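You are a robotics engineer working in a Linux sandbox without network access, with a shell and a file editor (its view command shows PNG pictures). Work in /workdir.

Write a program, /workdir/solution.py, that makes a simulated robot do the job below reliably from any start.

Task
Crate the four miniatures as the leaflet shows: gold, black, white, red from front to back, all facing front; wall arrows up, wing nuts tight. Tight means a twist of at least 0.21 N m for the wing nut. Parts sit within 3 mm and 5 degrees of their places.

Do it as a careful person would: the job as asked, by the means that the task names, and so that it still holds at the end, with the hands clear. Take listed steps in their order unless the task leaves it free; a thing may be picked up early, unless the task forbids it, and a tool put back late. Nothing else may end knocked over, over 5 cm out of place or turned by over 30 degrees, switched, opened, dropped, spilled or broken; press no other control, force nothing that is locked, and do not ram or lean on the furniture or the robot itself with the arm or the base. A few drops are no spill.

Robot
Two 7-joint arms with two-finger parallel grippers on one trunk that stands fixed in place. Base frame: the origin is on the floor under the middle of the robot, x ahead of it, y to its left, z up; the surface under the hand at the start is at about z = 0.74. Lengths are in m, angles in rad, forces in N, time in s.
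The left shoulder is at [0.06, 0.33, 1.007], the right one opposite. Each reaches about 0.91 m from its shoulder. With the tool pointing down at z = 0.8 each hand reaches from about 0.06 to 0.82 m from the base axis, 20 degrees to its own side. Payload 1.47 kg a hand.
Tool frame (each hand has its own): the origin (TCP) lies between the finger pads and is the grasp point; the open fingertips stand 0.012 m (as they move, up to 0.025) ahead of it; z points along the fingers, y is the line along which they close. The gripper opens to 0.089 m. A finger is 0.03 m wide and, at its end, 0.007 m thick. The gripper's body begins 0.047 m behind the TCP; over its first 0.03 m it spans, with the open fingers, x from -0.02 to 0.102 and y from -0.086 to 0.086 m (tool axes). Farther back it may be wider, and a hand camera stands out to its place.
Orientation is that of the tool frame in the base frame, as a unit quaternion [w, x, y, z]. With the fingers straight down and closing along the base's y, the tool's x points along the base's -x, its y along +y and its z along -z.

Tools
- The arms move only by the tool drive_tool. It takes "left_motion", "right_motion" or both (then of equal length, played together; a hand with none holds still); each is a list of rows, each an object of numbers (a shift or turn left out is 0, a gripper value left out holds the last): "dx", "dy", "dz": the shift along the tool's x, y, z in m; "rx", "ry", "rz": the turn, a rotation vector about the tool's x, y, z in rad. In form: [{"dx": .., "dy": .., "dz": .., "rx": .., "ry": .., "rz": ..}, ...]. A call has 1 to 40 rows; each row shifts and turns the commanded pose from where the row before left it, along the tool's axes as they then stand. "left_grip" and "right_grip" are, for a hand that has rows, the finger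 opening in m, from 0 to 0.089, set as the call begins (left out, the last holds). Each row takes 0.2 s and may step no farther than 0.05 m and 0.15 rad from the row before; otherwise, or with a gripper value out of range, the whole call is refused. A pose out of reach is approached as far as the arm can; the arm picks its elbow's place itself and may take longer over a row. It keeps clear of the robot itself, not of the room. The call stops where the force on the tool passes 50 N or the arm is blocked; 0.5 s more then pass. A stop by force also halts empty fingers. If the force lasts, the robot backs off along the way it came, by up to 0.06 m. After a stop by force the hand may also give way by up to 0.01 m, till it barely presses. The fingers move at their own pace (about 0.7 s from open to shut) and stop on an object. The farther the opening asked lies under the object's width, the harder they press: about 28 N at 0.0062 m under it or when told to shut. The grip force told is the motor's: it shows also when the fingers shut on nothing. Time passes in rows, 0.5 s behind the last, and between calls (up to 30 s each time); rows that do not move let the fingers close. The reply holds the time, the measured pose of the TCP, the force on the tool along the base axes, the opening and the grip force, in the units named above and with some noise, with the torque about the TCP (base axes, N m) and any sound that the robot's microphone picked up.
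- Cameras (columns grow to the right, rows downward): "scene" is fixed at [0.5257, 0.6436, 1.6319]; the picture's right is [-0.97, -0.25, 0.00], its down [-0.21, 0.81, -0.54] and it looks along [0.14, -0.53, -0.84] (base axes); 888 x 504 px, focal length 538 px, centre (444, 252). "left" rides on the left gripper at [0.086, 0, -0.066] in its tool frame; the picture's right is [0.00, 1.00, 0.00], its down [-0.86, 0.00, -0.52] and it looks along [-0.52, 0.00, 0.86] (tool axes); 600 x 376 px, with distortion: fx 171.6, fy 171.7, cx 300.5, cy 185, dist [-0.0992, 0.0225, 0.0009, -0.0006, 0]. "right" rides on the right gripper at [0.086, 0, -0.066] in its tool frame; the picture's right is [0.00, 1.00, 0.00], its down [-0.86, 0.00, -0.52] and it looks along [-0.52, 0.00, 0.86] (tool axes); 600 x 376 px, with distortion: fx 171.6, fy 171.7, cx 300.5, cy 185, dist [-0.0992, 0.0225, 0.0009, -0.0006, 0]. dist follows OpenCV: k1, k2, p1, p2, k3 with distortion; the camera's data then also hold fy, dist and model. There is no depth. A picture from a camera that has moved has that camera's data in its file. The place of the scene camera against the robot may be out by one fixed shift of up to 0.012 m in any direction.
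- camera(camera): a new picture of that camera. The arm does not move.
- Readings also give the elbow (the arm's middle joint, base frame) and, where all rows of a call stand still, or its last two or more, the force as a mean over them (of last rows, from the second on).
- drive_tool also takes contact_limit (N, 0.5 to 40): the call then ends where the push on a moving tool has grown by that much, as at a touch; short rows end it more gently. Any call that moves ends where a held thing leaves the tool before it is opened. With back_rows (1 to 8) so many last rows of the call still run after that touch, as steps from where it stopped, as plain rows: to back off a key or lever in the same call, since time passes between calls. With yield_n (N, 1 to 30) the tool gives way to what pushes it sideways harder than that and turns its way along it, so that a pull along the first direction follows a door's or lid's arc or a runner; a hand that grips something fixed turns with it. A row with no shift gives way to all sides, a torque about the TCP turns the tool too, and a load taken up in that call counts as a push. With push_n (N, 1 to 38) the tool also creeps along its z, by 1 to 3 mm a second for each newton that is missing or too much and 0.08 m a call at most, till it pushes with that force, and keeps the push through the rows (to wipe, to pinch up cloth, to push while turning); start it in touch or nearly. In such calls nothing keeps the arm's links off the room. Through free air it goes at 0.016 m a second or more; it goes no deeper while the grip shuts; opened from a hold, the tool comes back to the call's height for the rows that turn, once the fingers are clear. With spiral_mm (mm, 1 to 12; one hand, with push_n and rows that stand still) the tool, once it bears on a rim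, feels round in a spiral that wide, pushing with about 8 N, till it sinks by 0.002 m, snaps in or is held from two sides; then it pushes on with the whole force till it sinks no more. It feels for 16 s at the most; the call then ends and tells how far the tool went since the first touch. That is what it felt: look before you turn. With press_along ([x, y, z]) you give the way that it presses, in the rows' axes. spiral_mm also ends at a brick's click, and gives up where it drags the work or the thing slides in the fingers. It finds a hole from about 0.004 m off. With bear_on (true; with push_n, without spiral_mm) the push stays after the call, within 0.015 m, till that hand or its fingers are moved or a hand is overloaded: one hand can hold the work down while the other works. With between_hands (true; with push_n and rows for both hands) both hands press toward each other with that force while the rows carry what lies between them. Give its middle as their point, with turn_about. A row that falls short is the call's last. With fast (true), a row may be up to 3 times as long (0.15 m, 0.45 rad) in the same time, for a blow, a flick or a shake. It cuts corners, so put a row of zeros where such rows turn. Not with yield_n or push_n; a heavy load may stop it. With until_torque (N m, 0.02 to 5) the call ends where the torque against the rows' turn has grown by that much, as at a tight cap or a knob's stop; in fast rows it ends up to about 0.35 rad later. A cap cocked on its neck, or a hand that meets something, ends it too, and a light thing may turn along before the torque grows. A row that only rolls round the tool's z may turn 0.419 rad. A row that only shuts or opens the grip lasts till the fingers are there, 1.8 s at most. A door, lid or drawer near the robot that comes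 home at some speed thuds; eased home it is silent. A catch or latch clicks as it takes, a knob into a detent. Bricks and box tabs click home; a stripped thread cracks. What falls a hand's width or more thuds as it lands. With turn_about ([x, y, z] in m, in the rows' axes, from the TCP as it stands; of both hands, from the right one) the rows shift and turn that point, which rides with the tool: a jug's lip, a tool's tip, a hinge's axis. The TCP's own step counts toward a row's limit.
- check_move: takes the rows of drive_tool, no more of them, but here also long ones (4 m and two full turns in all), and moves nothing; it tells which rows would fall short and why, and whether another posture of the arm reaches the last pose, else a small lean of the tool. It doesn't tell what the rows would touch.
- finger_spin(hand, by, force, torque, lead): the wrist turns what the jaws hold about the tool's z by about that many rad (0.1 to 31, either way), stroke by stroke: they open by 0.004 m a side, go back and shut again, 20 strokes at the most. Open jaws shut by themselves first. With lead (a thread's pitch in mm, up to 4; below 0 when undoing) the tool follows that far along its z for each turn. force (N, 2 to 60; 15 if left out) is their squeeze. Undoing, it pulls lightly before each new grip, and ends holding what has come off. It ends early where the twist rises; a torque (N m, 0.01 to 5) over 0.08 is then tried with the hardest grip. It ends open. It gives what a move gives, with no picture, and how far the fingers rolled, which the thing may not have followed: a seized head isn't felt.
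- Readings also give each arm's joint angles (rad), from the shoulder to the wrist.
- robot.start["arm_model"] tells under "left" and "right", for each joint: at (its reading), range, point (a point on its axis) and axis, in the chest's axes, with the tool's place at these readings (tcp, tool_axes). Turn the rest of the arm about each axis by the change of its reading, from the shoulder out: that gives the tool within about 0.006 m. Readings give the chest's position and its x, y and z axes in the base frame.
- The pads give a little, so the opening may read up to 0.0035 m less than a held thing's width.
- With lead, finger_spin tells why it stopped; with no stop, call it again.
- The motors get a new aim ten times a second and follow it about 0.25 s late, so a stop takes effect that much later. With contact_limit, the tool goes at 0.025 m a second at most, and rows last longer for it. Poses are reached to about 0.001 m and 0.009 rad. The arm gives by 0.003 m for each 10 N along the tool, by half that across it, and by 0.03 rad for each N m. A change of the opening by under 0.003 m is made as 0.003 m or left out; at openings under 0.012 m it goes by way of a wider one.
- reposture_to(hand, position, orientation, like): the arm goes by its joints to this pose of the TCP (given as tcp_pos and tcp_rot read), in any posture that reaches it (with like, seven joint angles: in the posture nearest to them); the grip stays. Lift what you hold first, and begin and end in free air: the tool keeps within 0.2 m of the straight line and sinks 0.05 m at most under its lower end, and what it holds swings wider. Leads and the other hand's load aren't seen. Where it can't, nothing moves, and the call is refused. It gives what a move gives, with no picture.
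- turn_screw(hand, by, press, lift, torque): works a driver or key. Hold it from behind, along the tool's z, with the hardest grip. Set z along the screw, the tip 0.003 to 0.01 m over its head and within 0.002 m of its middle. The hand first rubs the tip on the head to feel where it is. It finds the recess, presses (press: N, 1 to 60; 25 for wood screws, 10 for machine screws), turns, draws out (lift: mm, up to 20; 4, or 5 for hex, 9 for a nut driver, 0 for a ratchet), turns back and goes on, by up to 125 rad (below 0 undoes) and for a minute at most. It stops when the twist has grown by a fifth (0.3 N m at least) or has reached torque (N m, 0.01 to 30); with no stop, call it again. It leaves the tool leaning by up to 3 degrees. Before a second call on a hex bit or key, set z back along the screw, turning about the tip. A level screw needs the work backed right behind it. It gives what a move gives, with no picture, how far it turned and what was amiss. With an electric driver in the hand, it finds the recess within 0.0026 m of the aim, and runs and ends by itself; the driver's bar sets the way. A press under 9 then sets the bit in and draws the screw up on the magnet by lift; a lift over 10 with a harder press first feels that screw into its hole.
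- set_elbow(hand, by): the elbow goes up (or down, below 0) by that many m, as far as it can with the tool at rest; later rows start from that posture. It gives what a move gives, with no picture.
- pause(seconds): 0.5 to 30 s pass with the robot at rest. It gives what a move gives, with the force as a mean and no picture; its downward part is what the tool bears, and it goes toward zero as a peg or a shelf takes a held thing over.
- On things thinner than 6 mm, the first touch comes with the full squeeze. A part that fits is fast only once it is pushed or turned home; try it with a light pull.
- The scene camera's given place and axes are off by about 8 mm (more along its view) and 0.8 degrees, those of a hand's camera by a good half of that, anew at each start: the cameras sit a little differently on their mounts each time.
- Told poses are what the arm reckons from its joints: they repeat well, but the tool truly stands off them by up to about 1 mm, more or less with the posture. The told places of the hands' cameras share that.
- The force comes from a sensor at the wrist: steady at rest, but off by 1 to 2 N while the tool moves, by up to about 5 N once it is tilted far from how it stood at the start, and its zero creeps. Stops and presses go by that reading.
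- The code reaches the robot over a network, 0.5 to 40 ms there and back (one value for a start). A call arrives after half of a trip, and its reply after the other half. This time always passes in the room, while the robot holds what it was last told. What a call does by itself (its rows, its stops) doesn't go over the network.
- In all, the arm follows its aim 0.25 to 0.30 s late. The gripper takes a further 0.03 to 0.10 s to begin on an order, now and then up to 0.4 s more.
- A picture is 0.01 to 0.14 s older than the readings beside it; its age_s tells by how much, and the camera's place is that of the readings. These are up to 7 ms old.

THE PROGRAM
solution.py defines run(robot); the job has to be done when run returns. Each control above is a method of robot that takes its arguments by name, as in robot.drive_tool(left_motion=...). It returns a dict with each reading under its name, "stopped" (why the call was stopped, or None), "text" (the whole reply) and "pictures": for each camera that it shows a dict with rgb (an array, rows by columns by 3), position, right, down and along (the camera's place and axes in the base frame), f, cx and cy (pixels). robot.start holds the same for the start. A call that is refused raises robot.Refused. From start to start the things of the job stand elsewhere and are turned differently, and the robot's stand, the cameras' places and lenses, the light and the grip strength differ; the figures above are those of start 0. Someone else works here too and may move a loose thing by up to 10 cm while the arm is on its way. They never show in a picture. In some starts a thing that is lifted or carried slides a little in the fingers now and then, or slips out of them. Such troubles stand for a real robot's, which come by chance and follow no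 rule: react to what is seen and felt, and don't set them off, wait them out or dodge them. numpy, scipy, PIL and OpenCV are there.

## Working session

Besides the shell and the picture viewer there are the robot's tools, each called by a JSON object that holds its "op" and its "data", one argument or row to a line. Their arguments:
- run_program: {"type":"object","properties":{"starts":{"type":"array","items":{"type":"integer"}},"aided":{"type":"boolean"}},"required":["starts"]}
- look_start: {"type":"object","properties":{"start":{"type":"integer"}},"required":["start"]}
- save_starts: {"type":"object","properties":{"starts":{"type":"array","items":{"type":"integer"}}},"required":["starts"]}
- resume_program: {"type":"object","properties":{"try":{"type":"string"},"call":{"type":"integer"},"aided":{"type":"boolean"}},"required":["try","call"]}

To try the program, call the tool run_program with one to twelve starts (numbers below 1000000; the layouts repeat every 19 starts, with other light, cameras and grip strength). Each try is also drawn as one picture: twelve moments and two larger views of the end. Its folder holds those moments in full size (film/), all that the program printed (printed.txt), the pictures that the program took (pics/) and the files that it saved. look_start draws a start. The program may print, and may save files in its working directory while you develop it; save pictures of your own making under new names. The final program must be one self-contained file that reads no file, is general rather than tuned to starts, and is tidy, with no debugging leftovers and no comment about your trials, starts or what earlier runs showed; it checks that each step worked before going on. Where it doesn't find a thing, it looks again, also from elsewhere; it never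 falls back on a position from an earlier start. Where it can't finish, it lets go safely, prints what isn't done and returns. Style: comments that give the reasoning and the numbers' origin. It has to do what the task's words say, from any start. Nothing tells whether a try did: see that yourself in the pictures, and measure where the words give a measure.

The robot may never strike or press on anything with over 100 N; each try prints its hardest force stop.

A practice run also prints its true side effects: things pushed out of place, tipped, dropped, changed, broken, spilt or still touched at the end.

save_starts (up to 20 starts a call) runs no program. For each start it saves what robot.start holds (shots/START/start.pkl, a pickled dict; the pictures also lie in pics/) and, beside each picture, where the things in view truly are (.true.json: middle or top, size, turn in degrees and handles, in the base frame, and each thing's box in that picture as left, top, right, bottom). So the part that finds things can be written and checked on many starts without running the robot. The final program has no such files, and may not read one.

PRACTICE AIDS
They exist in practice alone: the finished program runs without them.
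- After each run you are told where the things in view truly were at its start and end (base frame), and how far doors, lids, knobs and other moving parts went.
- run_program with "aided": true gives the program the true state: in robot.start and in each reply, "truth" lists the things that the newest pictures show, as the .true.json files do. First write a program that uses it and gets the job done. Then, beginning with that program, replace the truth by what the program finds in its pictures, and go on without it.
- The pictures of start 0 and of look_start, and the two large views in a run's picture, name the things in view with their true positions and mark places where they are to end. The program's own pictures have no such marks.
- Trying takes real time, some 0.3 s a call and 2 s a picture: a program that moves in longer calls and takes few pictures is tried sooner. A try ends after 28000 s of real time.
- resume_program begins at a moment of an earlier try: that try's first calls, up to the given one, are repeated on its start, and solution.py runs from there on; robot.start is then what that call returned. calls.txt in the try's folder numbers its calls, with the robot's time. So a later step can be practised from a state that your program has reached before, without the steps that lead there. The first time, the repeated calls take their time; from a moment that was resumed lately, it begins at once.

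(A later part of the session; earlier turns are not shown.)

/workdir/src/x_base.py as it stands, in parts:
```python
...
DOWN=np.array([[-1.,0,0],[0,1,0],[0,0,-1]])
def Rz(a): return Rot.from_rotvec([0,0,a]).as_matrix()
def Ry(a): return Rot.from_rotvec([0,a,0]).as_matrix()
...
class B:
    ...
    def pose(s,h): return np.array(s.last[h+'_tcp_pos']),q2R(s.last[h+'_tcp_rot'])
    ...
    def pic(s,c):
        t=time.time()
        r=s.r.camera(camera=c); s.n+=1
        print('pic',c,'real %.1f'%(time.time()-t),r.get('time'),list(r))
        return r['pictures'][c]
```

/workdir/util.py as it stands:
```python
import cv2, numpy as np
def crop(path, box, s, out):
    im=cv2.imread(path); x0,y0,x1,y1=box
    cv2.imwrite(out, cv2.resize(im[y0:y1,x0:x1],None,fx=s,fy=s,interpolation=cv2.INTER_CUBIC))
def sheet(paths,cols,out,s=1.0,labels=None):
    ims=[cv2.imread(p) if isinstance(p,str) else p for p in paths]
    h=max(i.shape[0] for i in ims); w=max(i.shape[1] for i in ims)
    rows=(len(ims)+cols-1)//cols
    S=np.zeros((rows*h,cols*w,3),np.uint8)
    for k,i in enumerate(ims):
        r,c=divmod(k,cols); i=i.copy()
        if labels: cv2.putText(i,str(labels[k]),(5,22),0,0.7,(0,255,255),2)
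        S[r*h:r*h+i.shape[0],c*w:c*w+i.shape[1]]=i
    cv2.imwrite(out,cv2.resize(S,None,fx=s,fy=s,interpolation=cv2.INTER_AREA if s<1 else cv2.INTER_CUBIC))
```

{"op": "run_program", "data": {
  "starts": [0],
  "aided": true
}}

```text
start 0: the program ran to its end; ended at 15 s after 15 calls; force stops 0; side effects: none; picture: runs/002_start0/film.png
truly, at the start (base frame, m): gold framed miniature middle [0.617, 0.22, 0.794], turned -90.0 degrees; crate wall middle [0.697, 0.385, 0.805], turned -90.0 degrees; black framed miniature middle [0.457, 0.22, 0.794], turned -90.0 degrees; crate wall middle [0.617, 0.385, 0.805], turned -90.0 degrees; white framed miniature middle [0.697, 0.22, 0.794], turned -90.0 degrees; crate wall middle [0.537, 0.385, 0.805], turned -90.0 degrees; red framed miniature middle [0.537, 0.22, 0.794], turned -90.0 degrees; crate wall middle [0.457, 0.385, 0.805], turned -90.0 degrees; black foam comb middle [0.492, -0.1, 0.762], turned -90.0 degrees; blue foam comb middle [0.657, -0.1, 0.761], turned -90.0 degrees; lid batten middle [0.499, 0.035, 0.755], turned 0.0 degrees; black foam comb middle [0.428, -0.275, 0.762], turned -7.0 degrees; blue foam comb middle [0.657, -0.158, 0.761], turned -90.0 degrees; lid batten middle [0.408, 0.026, 0.754], turned 14.0 degrees; crate lid middle [0.656, -0.368, 0.763], turned 90.0 degrees; wing nut middle [0.599, -0.244, 0.756], turned 169.0 degrees
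truly, at the end (base frame, m): gold framed miniature middle [0.617, 0.22, 0.794], turned -90.0 degrees; crate wall middle [0.697, 0.385, 0.805], turned -90.0 degrees; black framed miniature middle [0.457, 0.22, 0.794], turned -90.0 degrees; crate wall middle [0.617, 0.385, 0.805], turned -90.0 degrees; white framed miniature middle [0.697, 0.22, 0.794], turned -90.0 degrees; crate wall middle [0.537, 0.385, 0.805], turned -90.0 degrees; red framed miniature middle [0.537, 0.22, 0.794], turned -90.0 degrees; crate wall middle [0.457, 0.385, 0.805], turned -90.0 degrees; black foam comb middle [0.492, -0.1, 0.762], turned -90.0 degrees; blue foam comb middle [0.657, -0.1, 0.761], turned -90.0 degrees; lid batten middle [0.499, 0.035, 0.755], turned 0.0 degrees; black foam comb middle [0.428, -0.275, 0.762], turned -7.0 degrees; blue foam comb middle [0.657, -0.158, 0.761], turned -90.0 degrees; lid batten middle [0.408, 0.026, 0.754], turned 14.0 degrees; crate lid middle [0.656, -0.368, 0.763], turned 90.0 degrees; wing nut middle [0.599, -0.244, 0.756], turned 169.0 degrees
02_start0 ['.link', 'solution.py', 'printed.txt', 'pics'] True ['Refused', 'start']
go right [ 0.5  -0.33  0.88] err mm [-0.2 -0.1  0.2] deg [0.   0.11 0.11] None t 2.7 real 1.8 [] [1.766, -0.096, -1.754, 2.286, -0.126, 0.843, -3.051]
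time: 2.7
left_tcp_pos: [0.4471, 0.2277, 1.0169]
left_tcp_rot: [0.0, 0.0, 1.0, 0.0]
left_contact_force: [0.2, -0.3, 0.0]
left_moment: [0.05, 0.03, 0.0]
left_grip_width: 0.0889
left_gripper_force: 0.1
left_joint angles: [1.321, -0.454, -0.899, 2.152, -0.365, 1.302, -2.564]
left_elbow: [0.075, 0.436, 1.2848]
right_tcp_pos: [0.4998, -0.3301, 0.8802]
right_tcp_rot: [-0.001, -0.001, 1.0, 0.0]
right_contact_force: [0.4, -0.2, 0.2]
right_moment: [0.04, 0.06, 0.01]
right_grip_width: 0.0889
right_gripper_force: 0.0
right_joint angles: [1.766, -0.096, -1.754, 2.286, -0.126, 0.843, -3.051]
right_elbow: [0.1181, -0.3569, 1.298]
right joints allow a turn about the tool's z of: [6.109, -0.698]
chest position: [0.0001, 0.0002, 1.007]
chest axes: [[1.0, 0.0, 0.0], [0.0, 1.0, 0.0], [0.0, 0.0, 1.0]]
pic right real 0.6 None ['stopped', 'text', 'taken', 'truth', 'pictures']
go left [0.62  0.035 0.95 ] err mm [ 0.3 -0.3 -0.2] deg [0.23 0.11 0.  ] None t 4.7 real 1.7 [] [1.005, 0.745, -0.833, 1.243, 0.534, 1.375, -2.93]
pic left real 0.7 None ['stopped', 'text', 'taken', 'truth', 'pictures']
go left [0.72 0.12 1.08] err mm [-0.5 -0.2  0.1] deg [-0.31  0.05 -0.28] None t 6.3 real 1.4 [] [0.806, 0.742, -0.92, 0.97, 0.55, 1.353, -3.058]
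pic left real 0.9 None ['stopped', 'text', 'taken', 'truth', 'pictures']
go left [0.8  0.04 1.02] err mm [-14.2  15.7   8.7] deg [-0.05  1.3   0.22] None t 7.9 real 1.0 [] [0.552, 1.103, -0.754, 0.391, 0.546, 1.33, -2.848]
pic left real 0.5 None ['stopped', 'text', 'taken', 'truth', 'pictures']
go left [0.78 0.17 1.02] err mm [-0.1 -1.5  0.8] deg [0.09 0.13 0.14] None t 10.1 real 1.2 [] [0.613, 0.695, -0.585, 1.166, 0.328, 0.935, -3.054]
pic left real 0.7 None ['stopped', 'text', 'taken', 'truth', 'pictures']
go left [0.5 0.3 1. ] err mm [ 0.9  1.4 -1.2] deg [ 0.   -0.11 -0.11] None t 13.1 real 1.4 [] [0.675, -0.136, -0.579, 2.073, -0.08, 1.182, -3.012]
pic left real 0.7 None ['stopped', 'text', 'taken', 'truth', 'pictures']
go right [ 0.6  -0.25  0.8 ] err mm [ 0.3 -0.2 -0.4] deg [0.   0.11 0.11] None t 14.7 real 0.9 [] [2.522, -0.684, -2.269, 1.88, -0.668, 0.901, -2.56]
pic right real 0.5 None ['stopped', 'text', 'taken', 'truth', 'pictures']
pic scene real 0.6 None ['stopped', 'text', 'taken', 'truth', 'pictures']
```

```bash
cd /workdir; ls -R runs/002_start0 | head -60; cat runs/002_start0/calls.txt | cut -c1-200 | head -20
```

```text
runs/002_start0:
calls.txt
film
film.png
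pics
printed.txt
solution.py

runs/002_start0/film:
00_0s.png
01_0s.png
02_6s.png
03_6s.png
04_6s.png
05_13s.png
06_13s.png
07_15s.png
08_15s.png
09_15s.png
10_15s.png
11_15s.png

runs/002_start0/pics:
000_left.json
000_left.png
000_right.json
000_right.png
000_scene.json
000_scene.png
002_right.json
002_right.png
004_left.json
004_left.png
007_left.json
007_left.png
009_left.json
009_left.png
011_left.json
011_left.png
014_left.json
014_left.png
016_right.json
016_right.png
017_scene.json
017_scene.png
1 2.7 s drive_tool
2 2.7 s camera
3 4.7 s drive_tool
4 4.7 s camera
5 6.3 s drive_tool
6 6.3 s camera
7 7.9 s drive_tool
8 7.9 s camera
9 10.1 s drive_tool
10 10.1 s camera
11 13.1 s drive_tool
12 13.1 s camera
13 14.7 s drive_tool
14 14.7 s camera
15 14.7 s camera
```

```bash
cd /workdir; python3 -c "
from util import *
P='runs/002_start0/pics/'
sheet([P+n+'.png' for n in ['002_right','004_left','014_left','016_right']],2,'v/a.png',1.6)
sheet([P+n+'.png' for n in ['009_left','011_left']],1,'v/b.png',2.5)
"
```

```text
(no output)
```

View /workdir/v/a.png

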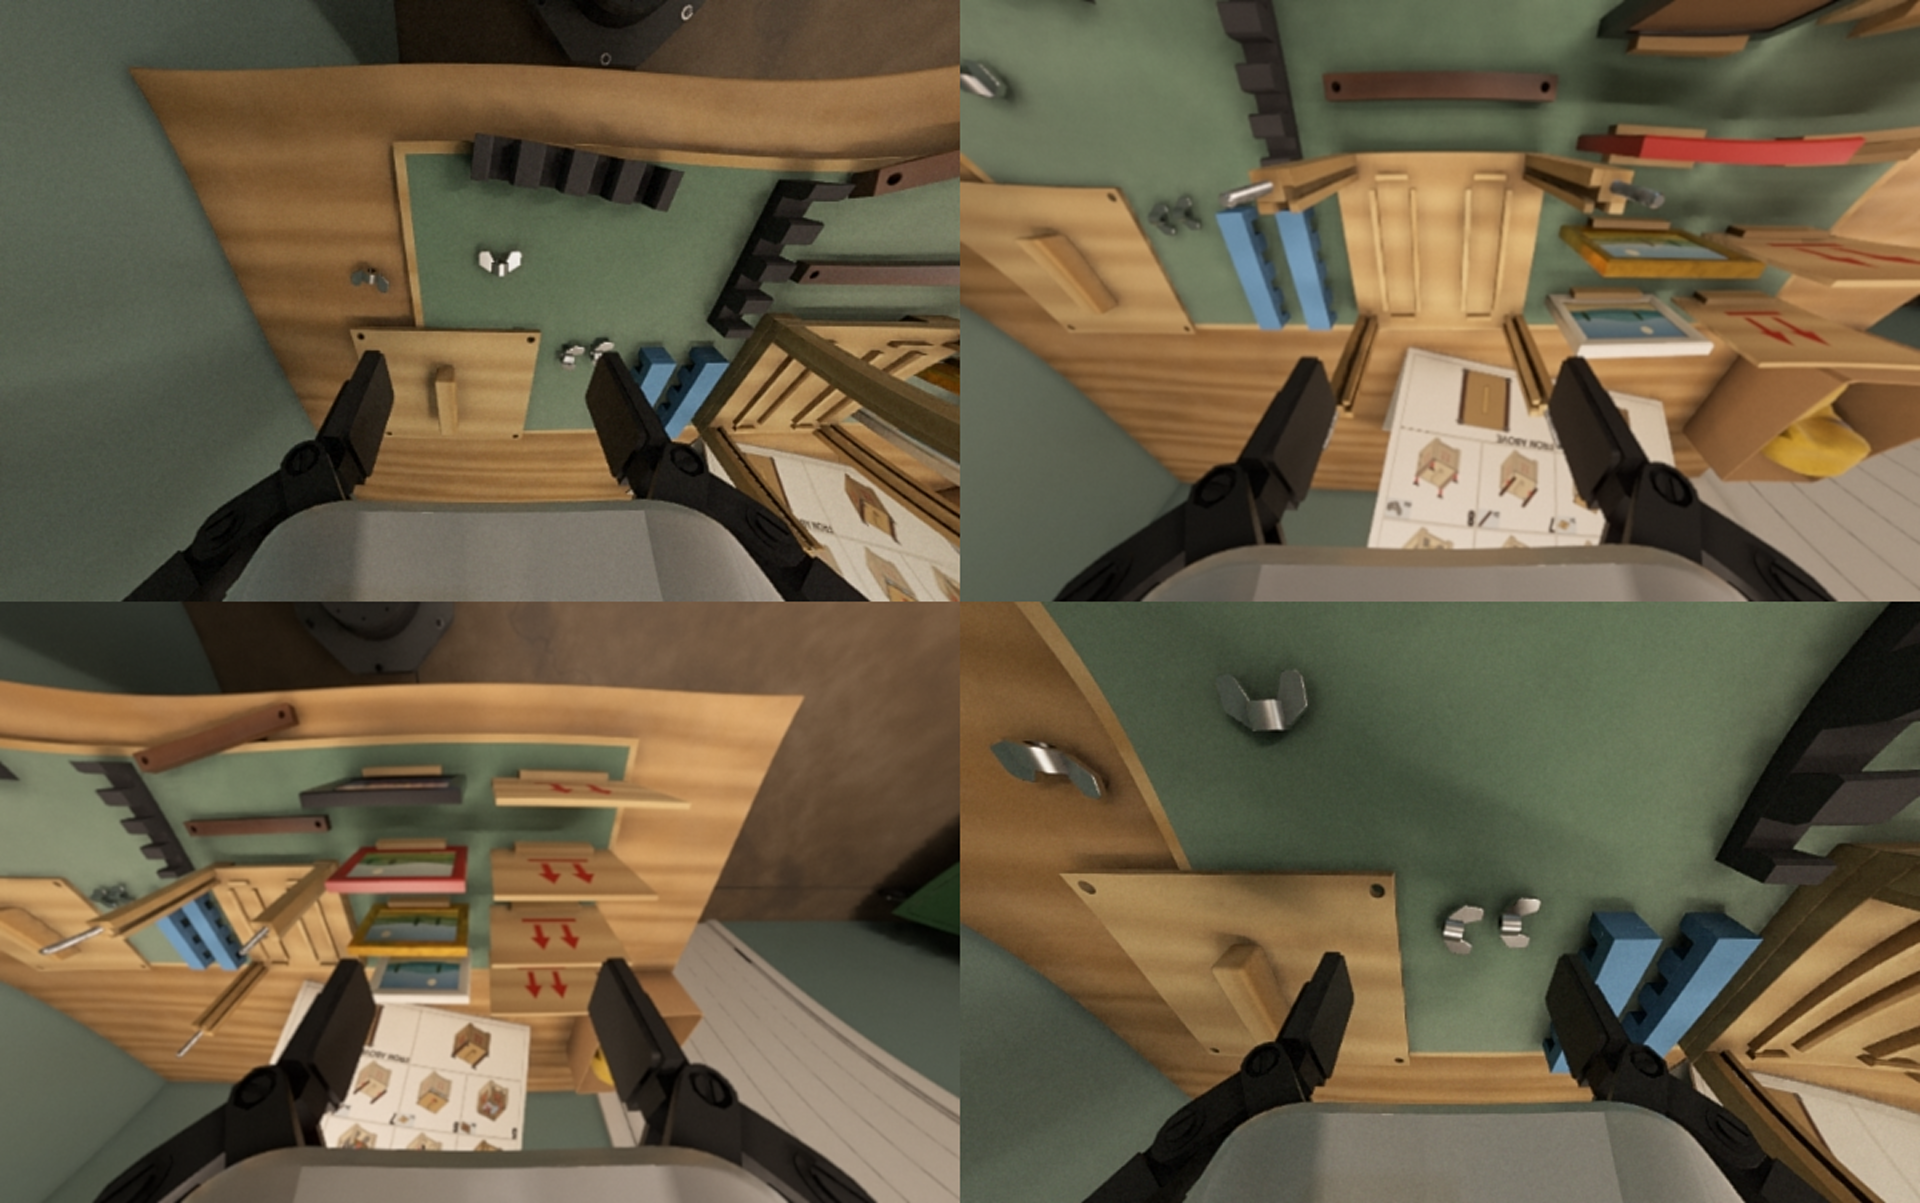

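View /workdir/v/b.png

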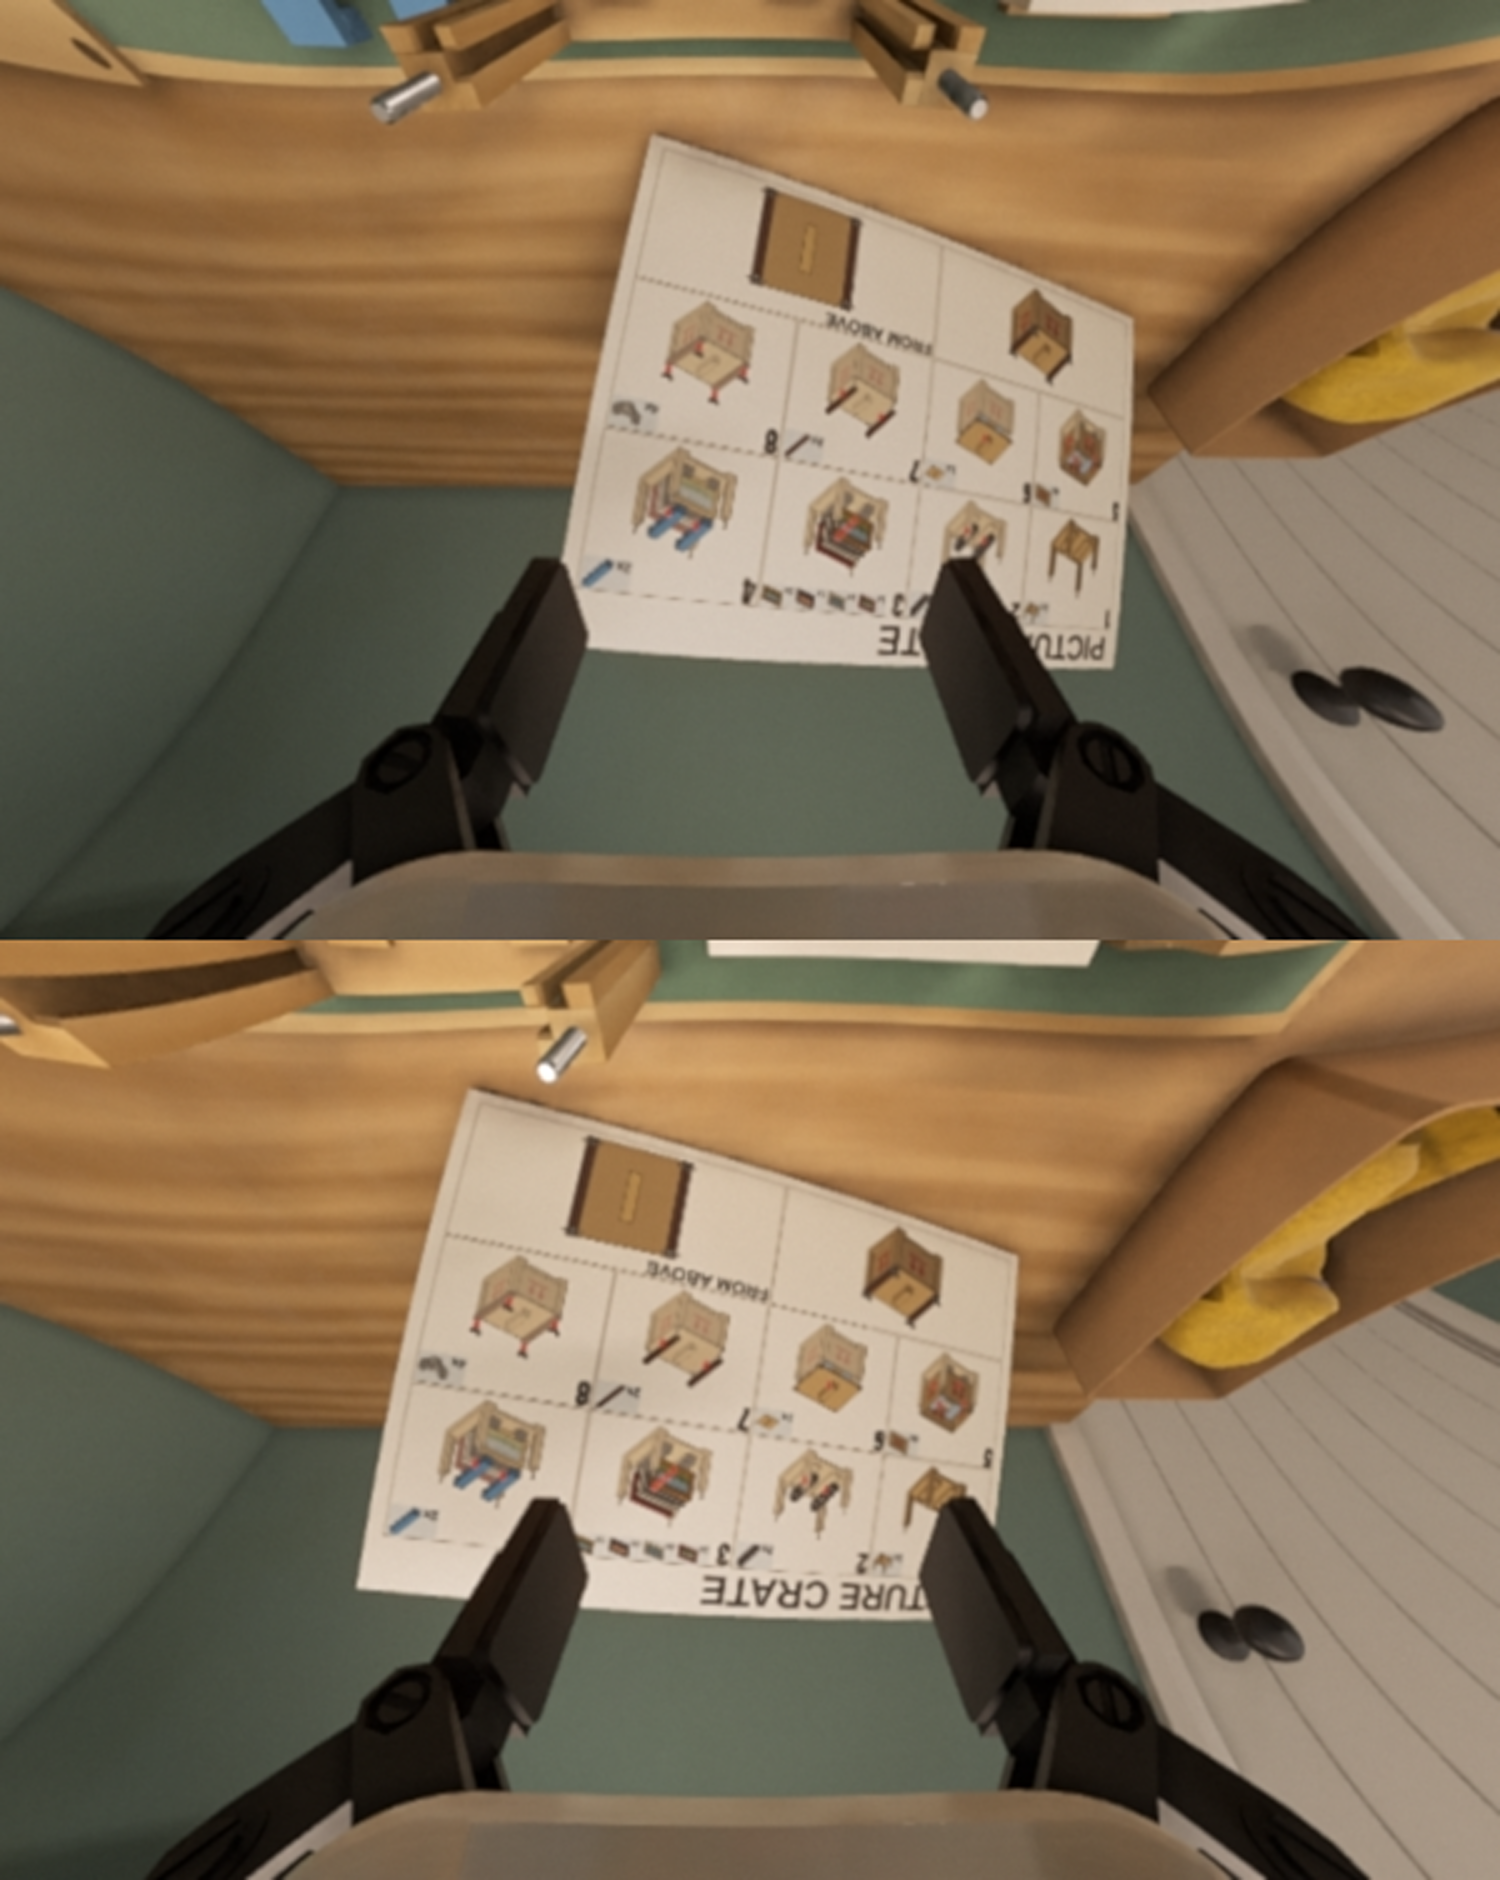

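```bash
cd /workdir; cat >> src/x_base.py <<'E'
CAM=np.array([0.086,0,-0.066])
def T(yaw,tilt=0.0):
    """yaw: direction (deg) in which the tool x (camera side) points; tilt: about tool y (deg)"""
    return Rz(np.radians(yaw)+np.pi)@DOWN@Ry(np.radians(tilt))
LOG=[]
def snap(b,h,tag=''):
    r=b.r.camera(camera=h); p=r['pictures'][h]
    LOG.append(dict(tag=tag,h=h,pic=p,last={k:v for k,v in b.last.items() if k not in('pictures','text')},truth=r.get('truth')))
    return p
def dump(): pickle.dump(LOG,open('log.pkl','wb'))
def goq(b,h,p,R,grip=None,step=0.04,**kw):
    rows=b.rows(h,p,R,step)+[{}]
    a={h+'_motion':rows}
    if grip is not None:a[h+'_grip']=grip
    b.last=b.r.drive_tool(**a,**kw)
    q,Rq=b.pose(h)
    e=np.linalg.norm(q-p)*1000; er=np.degrees(Rot.from_matrix(Rq@R.T).magnitude())
    if e>1.5 or er>0.7 or b.last['stopped']: print('!go',h,np.round(p,3),'err %.1f mm %.1f deg'%(e,er),b.last['stopped'],b.last[h+'_joint angles'])
    return b.last
E
cat > src/x2.py <<'E'
def run(robot):
    b=B(robot); C=np.array([0.487,-0.015,0])
    goq(b,'right',[0.35,-0.42,1.05],T(-120))
    # leaflet close-ups
    for p,t in (([0.70,0.10,0.99],-25),([0.68,-0.0,0.99],-25),([0.65,0.06,0.93],-25),([0.64,-0.03,0.93],-25)):
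        goq(b,'left',p,T(180,t)); snap(b,'left','leaf')
    goq(b,'left',[0.5,0,1.0],T(180))
    for yaw in (180,135,90,45,0,-45,-90):
        for r,z,t in ((0.0,0.96,0),(-0.06,0.94,0),(0.03,0.96,15)):
            d=np.array([np.cos(np.radians(yaw)),np.sin(np.radians(yaw)),0])
            goq(b,'left',C+r*d+[0,0,z],T(yaw,t)); snap(b,'left','crate')
    dump()
E
cat src/x_base.py src/x2.py > solution.py; python3 -c "
exec(open('src/x_base.py').read())
print(T(180,-25).round(2)); print(T(90).round(2))"
```

```text
[[-0.91  0.    0.42]
 [ 0.    1.   -0.  ]
 [-0.42  0.   -0.91]]
[[ 0.  1.  0.]
 [ 1. -0.  0.]
 [ 0.  0. -1.]]
```

{"op": "run_program", "data": {
  "starts": [3]
}}

```text
start 3: the program ran to its end; ended at 38 s after 52 calls; force stops 0; side effects: none; picture: runs/003_start3/film.png
truly, at the start (base frame, m): gold framed miniature middle [0.467, 0.17, 0.794], turned -90.0 degrees; crate wall middle [0.547, 0.335, 0.805], turned -90.0 degrees; black framed miniature middle [0.307, 0.17, 0.794], turned -90.0 degrees; crate wall middle [0.467, 0.335, 0.805], turned -90.0 degrees; white framed miniature middle [0.547, 0.17, 0.794], turned -90.0 degrees; crate wall middle [0.387, 0.335, 0.805], turned -90.0 degrees; red framed miniature middle [0.387, 0.17, 0.794], turned -90.0 degrees; crate wall middle [0.307, 0.335, 0.805], turned -90.0 degrees; black foam comb middle [0.342, -0.15, 0.762], turned -90.0 degrees; blue foam comb middle [0.507, -0.15, 0.761], turned -90.0 degrees; lid batten middle [0.349, -0.015, 0.755], turned 0.0 degrees; black foam comb middle [0.265, -0.362, 0.762], turned -166.0 degrees; blue foam comb middle [0.507, -0.208, 0.761], turned -90.0 degrees; lid batten middle [0.297, -0.015, 0.755], turned 0.0 degrees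; crate lid middle [0.487, -0.345, 0.763], turned -90.0 degrees; wing nut middle [0.431, -0.471, 0.747], turned -83.0 degrees
truly, at the end (base frame, m): gold framed miniature middle [0.467, 0.17, 0.794], turned -90.0 degrees; crate wall middle [0.547, 0.335, 0.805], turned -90.0 degrees; black framed miniature middle [0.307, 0.17, 0.794], turned -90.0 degrees; crate wall middle [0.467, 0.335, 0.805], turned -90.0 degrees; white framed miniature middle [0.547, 0.17, 0.794], turned -90.0 degrees; crate wall middle [0.387, 0.335, 0.805], turned -90.0 degrees; red framed miniature middle [0.387, 0.17, 0.794], turned -90.0 degrees; crate wall middle [0.307, 0.335, 0.805], turned -90.0 degrees; black foam comb middle [0.342, -0.15, 0.762], turned -90.0 degrees; blue foam comb middle [0.507, -0.15, 0.761], turned -90.0 degrees; lid batten middle [0.349, -0.015, 0.755], turned 0.0 degrees; black foam comb middle [0.265, -0.362, 0.762], turned -166.0 degrees; blue foam comb middle [0.507, -0.208, 0.761], turned -90.0 degrees; lid batten middle [0.297, -0.015, 0.755], turned 0.0 degrees; crate lid middle [0.487, -0.345, 0.763], turned -90.0 degrees; wing nut middle [0.431, -0.471, 0.747], turned -83.0 degrees
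!go right [ 0.35 -0.42  1.05] err 98.3 mm 41.5 deg stopped in row 5 (right hand): the arm was blocked (forearm on something outside); the commanded pose is now the measured one [1.052, -0.764, -0.747, 2.253, -0.496, 1.508, -2.971]
!go left [ 0.487 -0.015  0.96 ] err 8.8 mm 13.5 deg None [-0.157, 1.534, 2.079, 1.555, -1.508, 2.152, -3.06]
!go left [ 0.487 -0.075  0.94 ] err 68.2 mm 13.5 deg None [-0.136, 1.576, 2.119, 1.553, -1.553, 2.192, -3.06]
!go left [0.487 0.015 0.96 ] err 25.6 mm 16.8 deg None [-0.136, 1.574, 2.119, 1.553, -1.555, 2.192, -3.06]
!go left [ 0.487 -0.015  0.96 ] err 7.9 mm 57.9 deg None [-0.136, 1.574, 2.119, 1.553, -1.555, 2.192, -3.06]
!go left [ 0.445 -0.057  0.94 ] err 63.0 mm 57.9 deg None [-0.136, 1.574, 2.119, 1.553, -1.555, 2.192, -3.06]
!go left [0.508 0.006 0.96 ] err 31.6 mm 58.8 deg None [-0.136, 1.574, 2.119, 1.553, -1.555, 2.192, -3.06]
!go left [ 0.487 -0.015  0.96 ] err 9.2 mm 102.8 deg None [-0.15, 1.557, 2.096, 1.559, -1.531, 2.171, -3.058]
!go left [ 0.427 -0.015  0.94 ] err 56.2 mm 102.8 deg None [-0.15, 1.557, 2.098, 1.56, -1.531, 2.171, -3.056]
!go left [ 0.517 -0.015  0.96 ] err 37.9 mm 103.3 deg None [-0.15, 1.557, 2.098, 1.56, -1.531, 2.171, -3.056]
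!go left [ 0.487 -0.015  0.96 ] err 9.5 mm 147.8 deg None [-0.15, 1.557, 2.098, 1.56, -1.531, 2.171, -3.056]
!go left [0.445 0.027 0.94 ] err 54.1 mm 147.8 deg None [-0.15, 1.557, 2.098, 1.56, -1.531, 2.171, -3.056]
!go left [ 0.508 -0.036  0.96 ] err 39.4 mm 148.1 deg None [-0.15, 1.557, 2.098, 1.56, -1.531, 2.171, -3.056]
```

View /workdir/runs/003_start3/film.png

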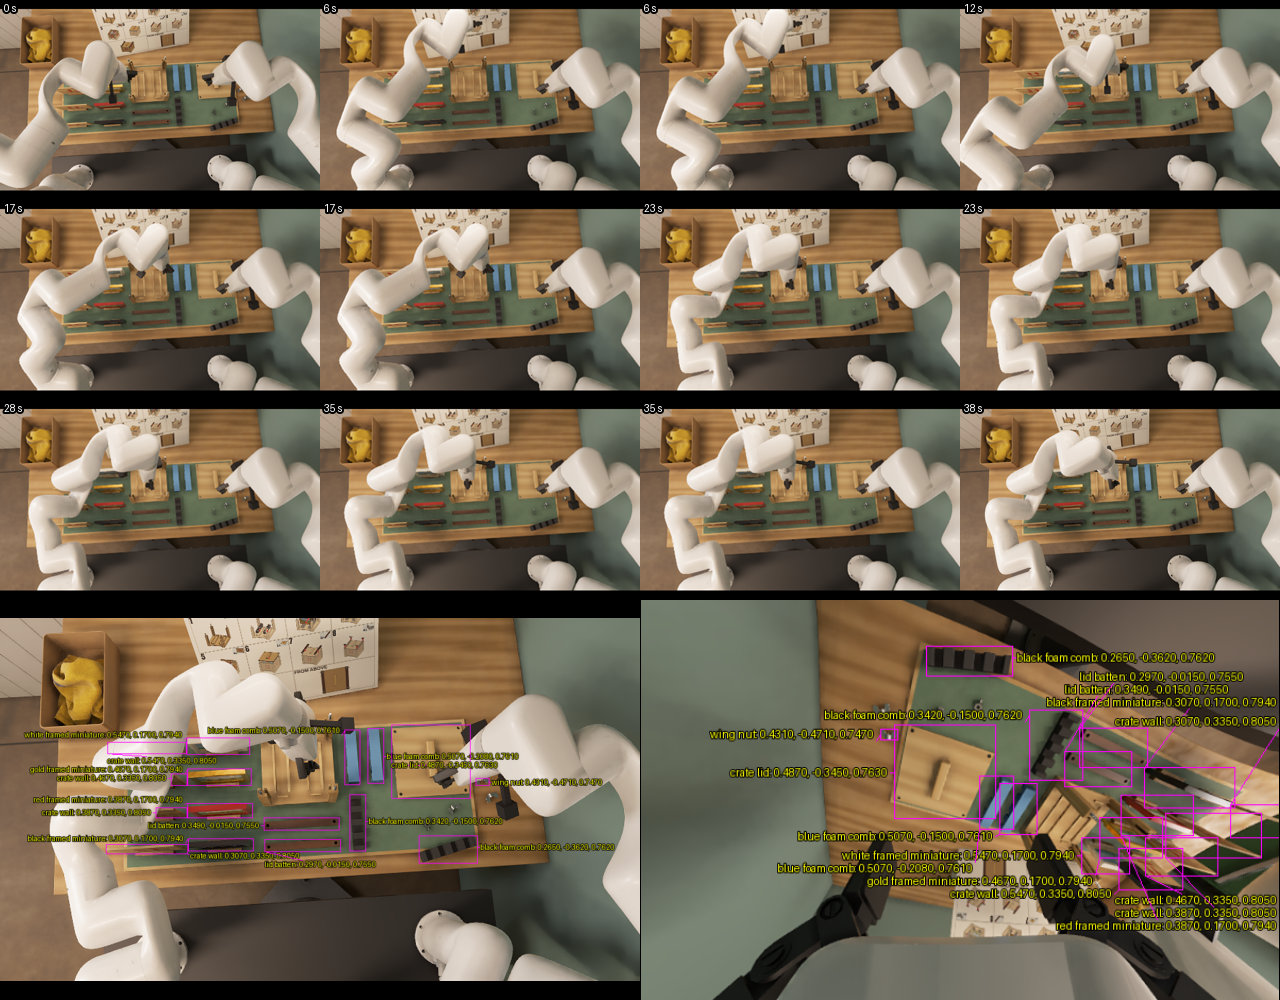

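```bash
cd /workdir; ls runs/003_start3 runs/003_start3/pics | head -30; python3 -c "
from util import *
import pickle
L=pickle.load(open('runs/003_start3/log.pkl','rb'))
ims=[cv2.rotate(cv2.cvtColor(l['pic']['rgb'],cv2.COLOR_RGB2BGR),cv2.ROTATE_180)[110:376,80:520] for l in L[:4]]
sheet(ims,2,'v/a.png',2.2)
"
```

```text
runs/003_start3:
calls.txt
film
film.png
log.pkl
pics
printed.txt
solution.py

runs/003_start3/pics:
000_left.json
000_left.png
000_right.json
000_right.png
000_scene.json
000_scene.png
003_left.json
003_left.png
006_left.json
006_left.png
008_left.json
008_left.png
010_left.json
010_left.png
014_left.json
014_left.png
016_left.json
016_left.png
018_left.json
018_left.png
```

View /workdir/v/a.png

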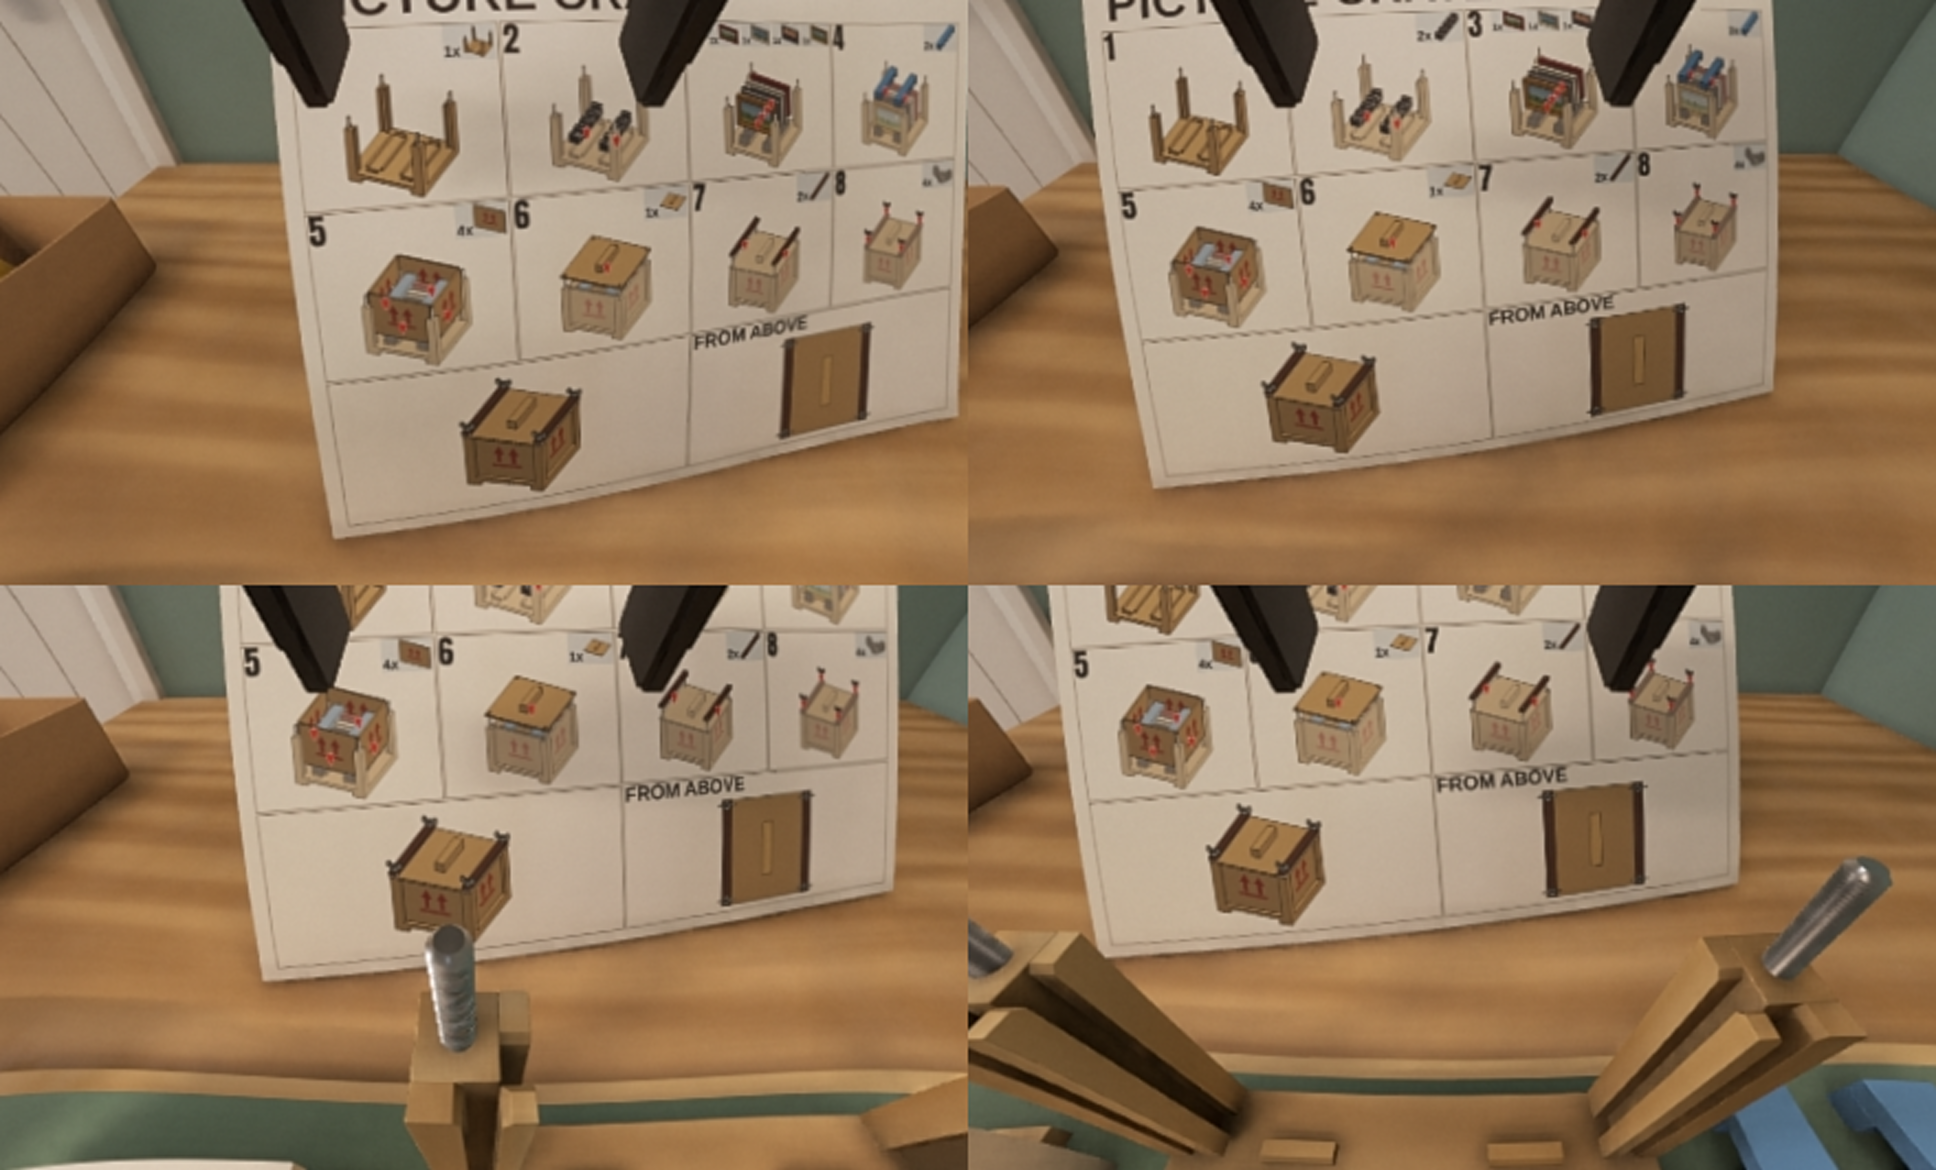

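```bash
cd /workdir; cat > geo.py <<'E'
import numpy as np, cv2, pickle, json
from scipy.spatial.transform import Rotation as Rot
def q2R(q): return Rot.from_quat([q[1],q[2],q[3],q[0]]).as_matrix()
class Cam:
    def __init__(s,pic,corr=None):
        s.rgb=pic.get('rgb'); s.p=np.array(pic['position'],float)
        R=np.array([pic['right'],pic['down'],pic['along']],float).T
        u,_,vt=np.linalg.svd(R); s.R=u@vt
        s.f=np.array([pic['f'],pic.get('fy',pic['f'])]); s.c=np.array([pic['cx'],pic['cy']]); s.d=np.array(pic.get('dist',np.zeros(5)),float)
        if corr is not None:
            s.p=s.p+s.R@corr[:3]; s.R=s.R@Rot.from_rotvec(corr[3:6]).as_matrix()
    def proj(s,P):
        Q=(np.asarray(P,float)-s.p)@s.R; x=Q[...,0]/Q[...,2]; y=Q[...,1]/Q[...,2]
        k1,k2,p1,p2,k3=s.d; r2=x*x+y*y; k=1+r2*(k1+r2*(k2+r2*k3))
        return np.stack([x*k+2*p1*x*y+p2*(r2+2*x*x),y*k+p1*(r2+2*y*y)+2*p2*x*y],-1)*s.f+s.c
    def ray(s,uv):
        m=(np.asarray(uv,float)-s.c)/s.f; x,y=m[...,0].copy(),m[...,1].copy(); k1,k2,p1,p2,k3=s.d
        for _ in range(40):
            r2=x*x+y*y; k=1+r2*(k1+r2*(k2+r2*k3))
            x=.5*x+.5*(m[...,0]-2*p1*x*y-p2*(r2+2*x*x))/k; y=.5*y+.5*(m[...,1]-p1*(r2+2*y*y)-2*p2*x*y)/k
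        d=np.stack([x,y,np.ones_like(x)],-1)@s.R.T
        return d/np.linalg.norm(d,axis=-1,keepdims=True)
    def onz(s,uv,z):
        d=s.ray(uv); return s.p+d*((z-s.p[2])/d[...,2])[...,None]
    def plane(s,o,ex,ey,w,h,res):
        """picture of the plane: pixel (i,j) = o + i*res*ex + j*res*ey"""
        i,j=np.meshgrid(np.arange(w),np.arange(h))
        P=np.array(o)+i[...,None]*res*np.array(ex)+j[...,None]*res*np.array(ey)
        uv=s.proj(P).astype(np.float32); uv[((P-s.p)@s.R)[...,2]<0.005]=-99
        return cv2.remap(s.rgb,uv[...,0],uv[...,1],cv2.INTER_CUBIC)
def bgr(a): return cv2.cvtColor(a,cv2.COLOR_RGB2BGR)
E
python3 -c "
from geo import *
from util import *
ims=[]
for s,(dx,dy) in ((0,(0,0)),(3,(-.15,-.05)),(4,(-.05,.05)),(16,(0,.05))):
    d=pickle.load(open(f'shots/{s}/start.pkl','rb'))
    c=Cam(d['pictures']['scene'])
    im=bgr(c.plane([1.3+dx,0.9+dy,0.74],[0,-1,0],[-1,0,0],900,550,0.002))
    for y in np.arange(-0.9,0.9,0.1):
        cv2.putText(im,'%.1f'%y,(int((0.9-y)/0.002)-10,15),0,0.4,(0,255,255)); cv2.line(im,(int((0.9-y)/0.002),20),(int((0.9-y)/0.002),30),(0,255,255))
    for x in np.arange(0.3,1.3,0.1):
        cv2.putText(im,'%.1f'%x,(0,int((1.3-x)/0.002)+4),0,0.4,(0,255,255))
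    ims.append(im)
sheet(ims,2,'v/a.png',1)
np.set_printoptions(precision=4,suppress=True)
for h in ('left','right'):
  m=pickle.load(open('shots/0/start.pkl','rb'))['arm_model'][h]
  P=np.array(m['point']);A=np.array(m['axis']);tcp=np.array(m['tcp']);TA=np.array(m['tool_axes']).T
  for j in range(6,-1,-1):
    R=Rot.from_rotvec(-A[j]/np.linalg.norm(A[j])*m['at'][j]).as_matrix()
    P[j+1:]=(P[j+1:]-P[j])@R.T+P[j];A[j+1:]=A[j+1:]@R.T;tcp=R@(tcp-P[j])+P[j];TA=R@TA
  print(h,P,A,tcp,TA,sep='\n')
"
```

```text
left
[[ 0.06    0.33    0.    ]
 [ 0.06    0.33    0.    ]
 [ 0.06    0.33    0.293 ]
 [ 0.1125  0.33    0.293 ]
 [ 0.0349  0.33    0.6356]
 [ 0.0349  0.33    0.6356]
 [-0.0411  0.33    0.7326]]
[[ 0.      0.     -1.    ]
 [-0.      1.      0.    ]
 [ 0.0001  0.     -1.    ]
 [-0.0001  1.      0.0001]
 [ 0.0001  0.0001 -1.0001]
 [-0.      0.9999  0.0001]
 [ 0.      0.0001 -1.    ]]
[-0.0411  0.33    0.8824]
[[-1.     -0.0001 -0.    ]
 [ 0.0001 -1.     -0.0001]
 [-0.     -0.0001  1.    ]]
right
[[ 0.06   -0.33    0.    ]
 [ 0.06   -0.33    0.    ]
 [ 0.06   -0.33    0.293 ]
 [ 0.1125 -0.33    0.293 ]
 [ 0.0351 -0.3301  0.6355]
 [ 0.0351 -0.3301  0.6355]
 [-0.041  -0.33    0.7325]]
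[[ 0.      0.      1.    ]
 [-0.0001  1.      0.    ]
 [ 0.      0.      1.    ]
 [-0.0001  1.      0.    ]
 [-0.0001 -0.0001  1.    ]
 [-0.      1.      0.    ]
 [-0.0001  0.      1.    ]]
[-0.041  -0.33    0.8823]
[[-1.      0.     -0.0001]
 [-0.     -1.      0.    ]
 [-0.0001  0.      1.    ]]
```

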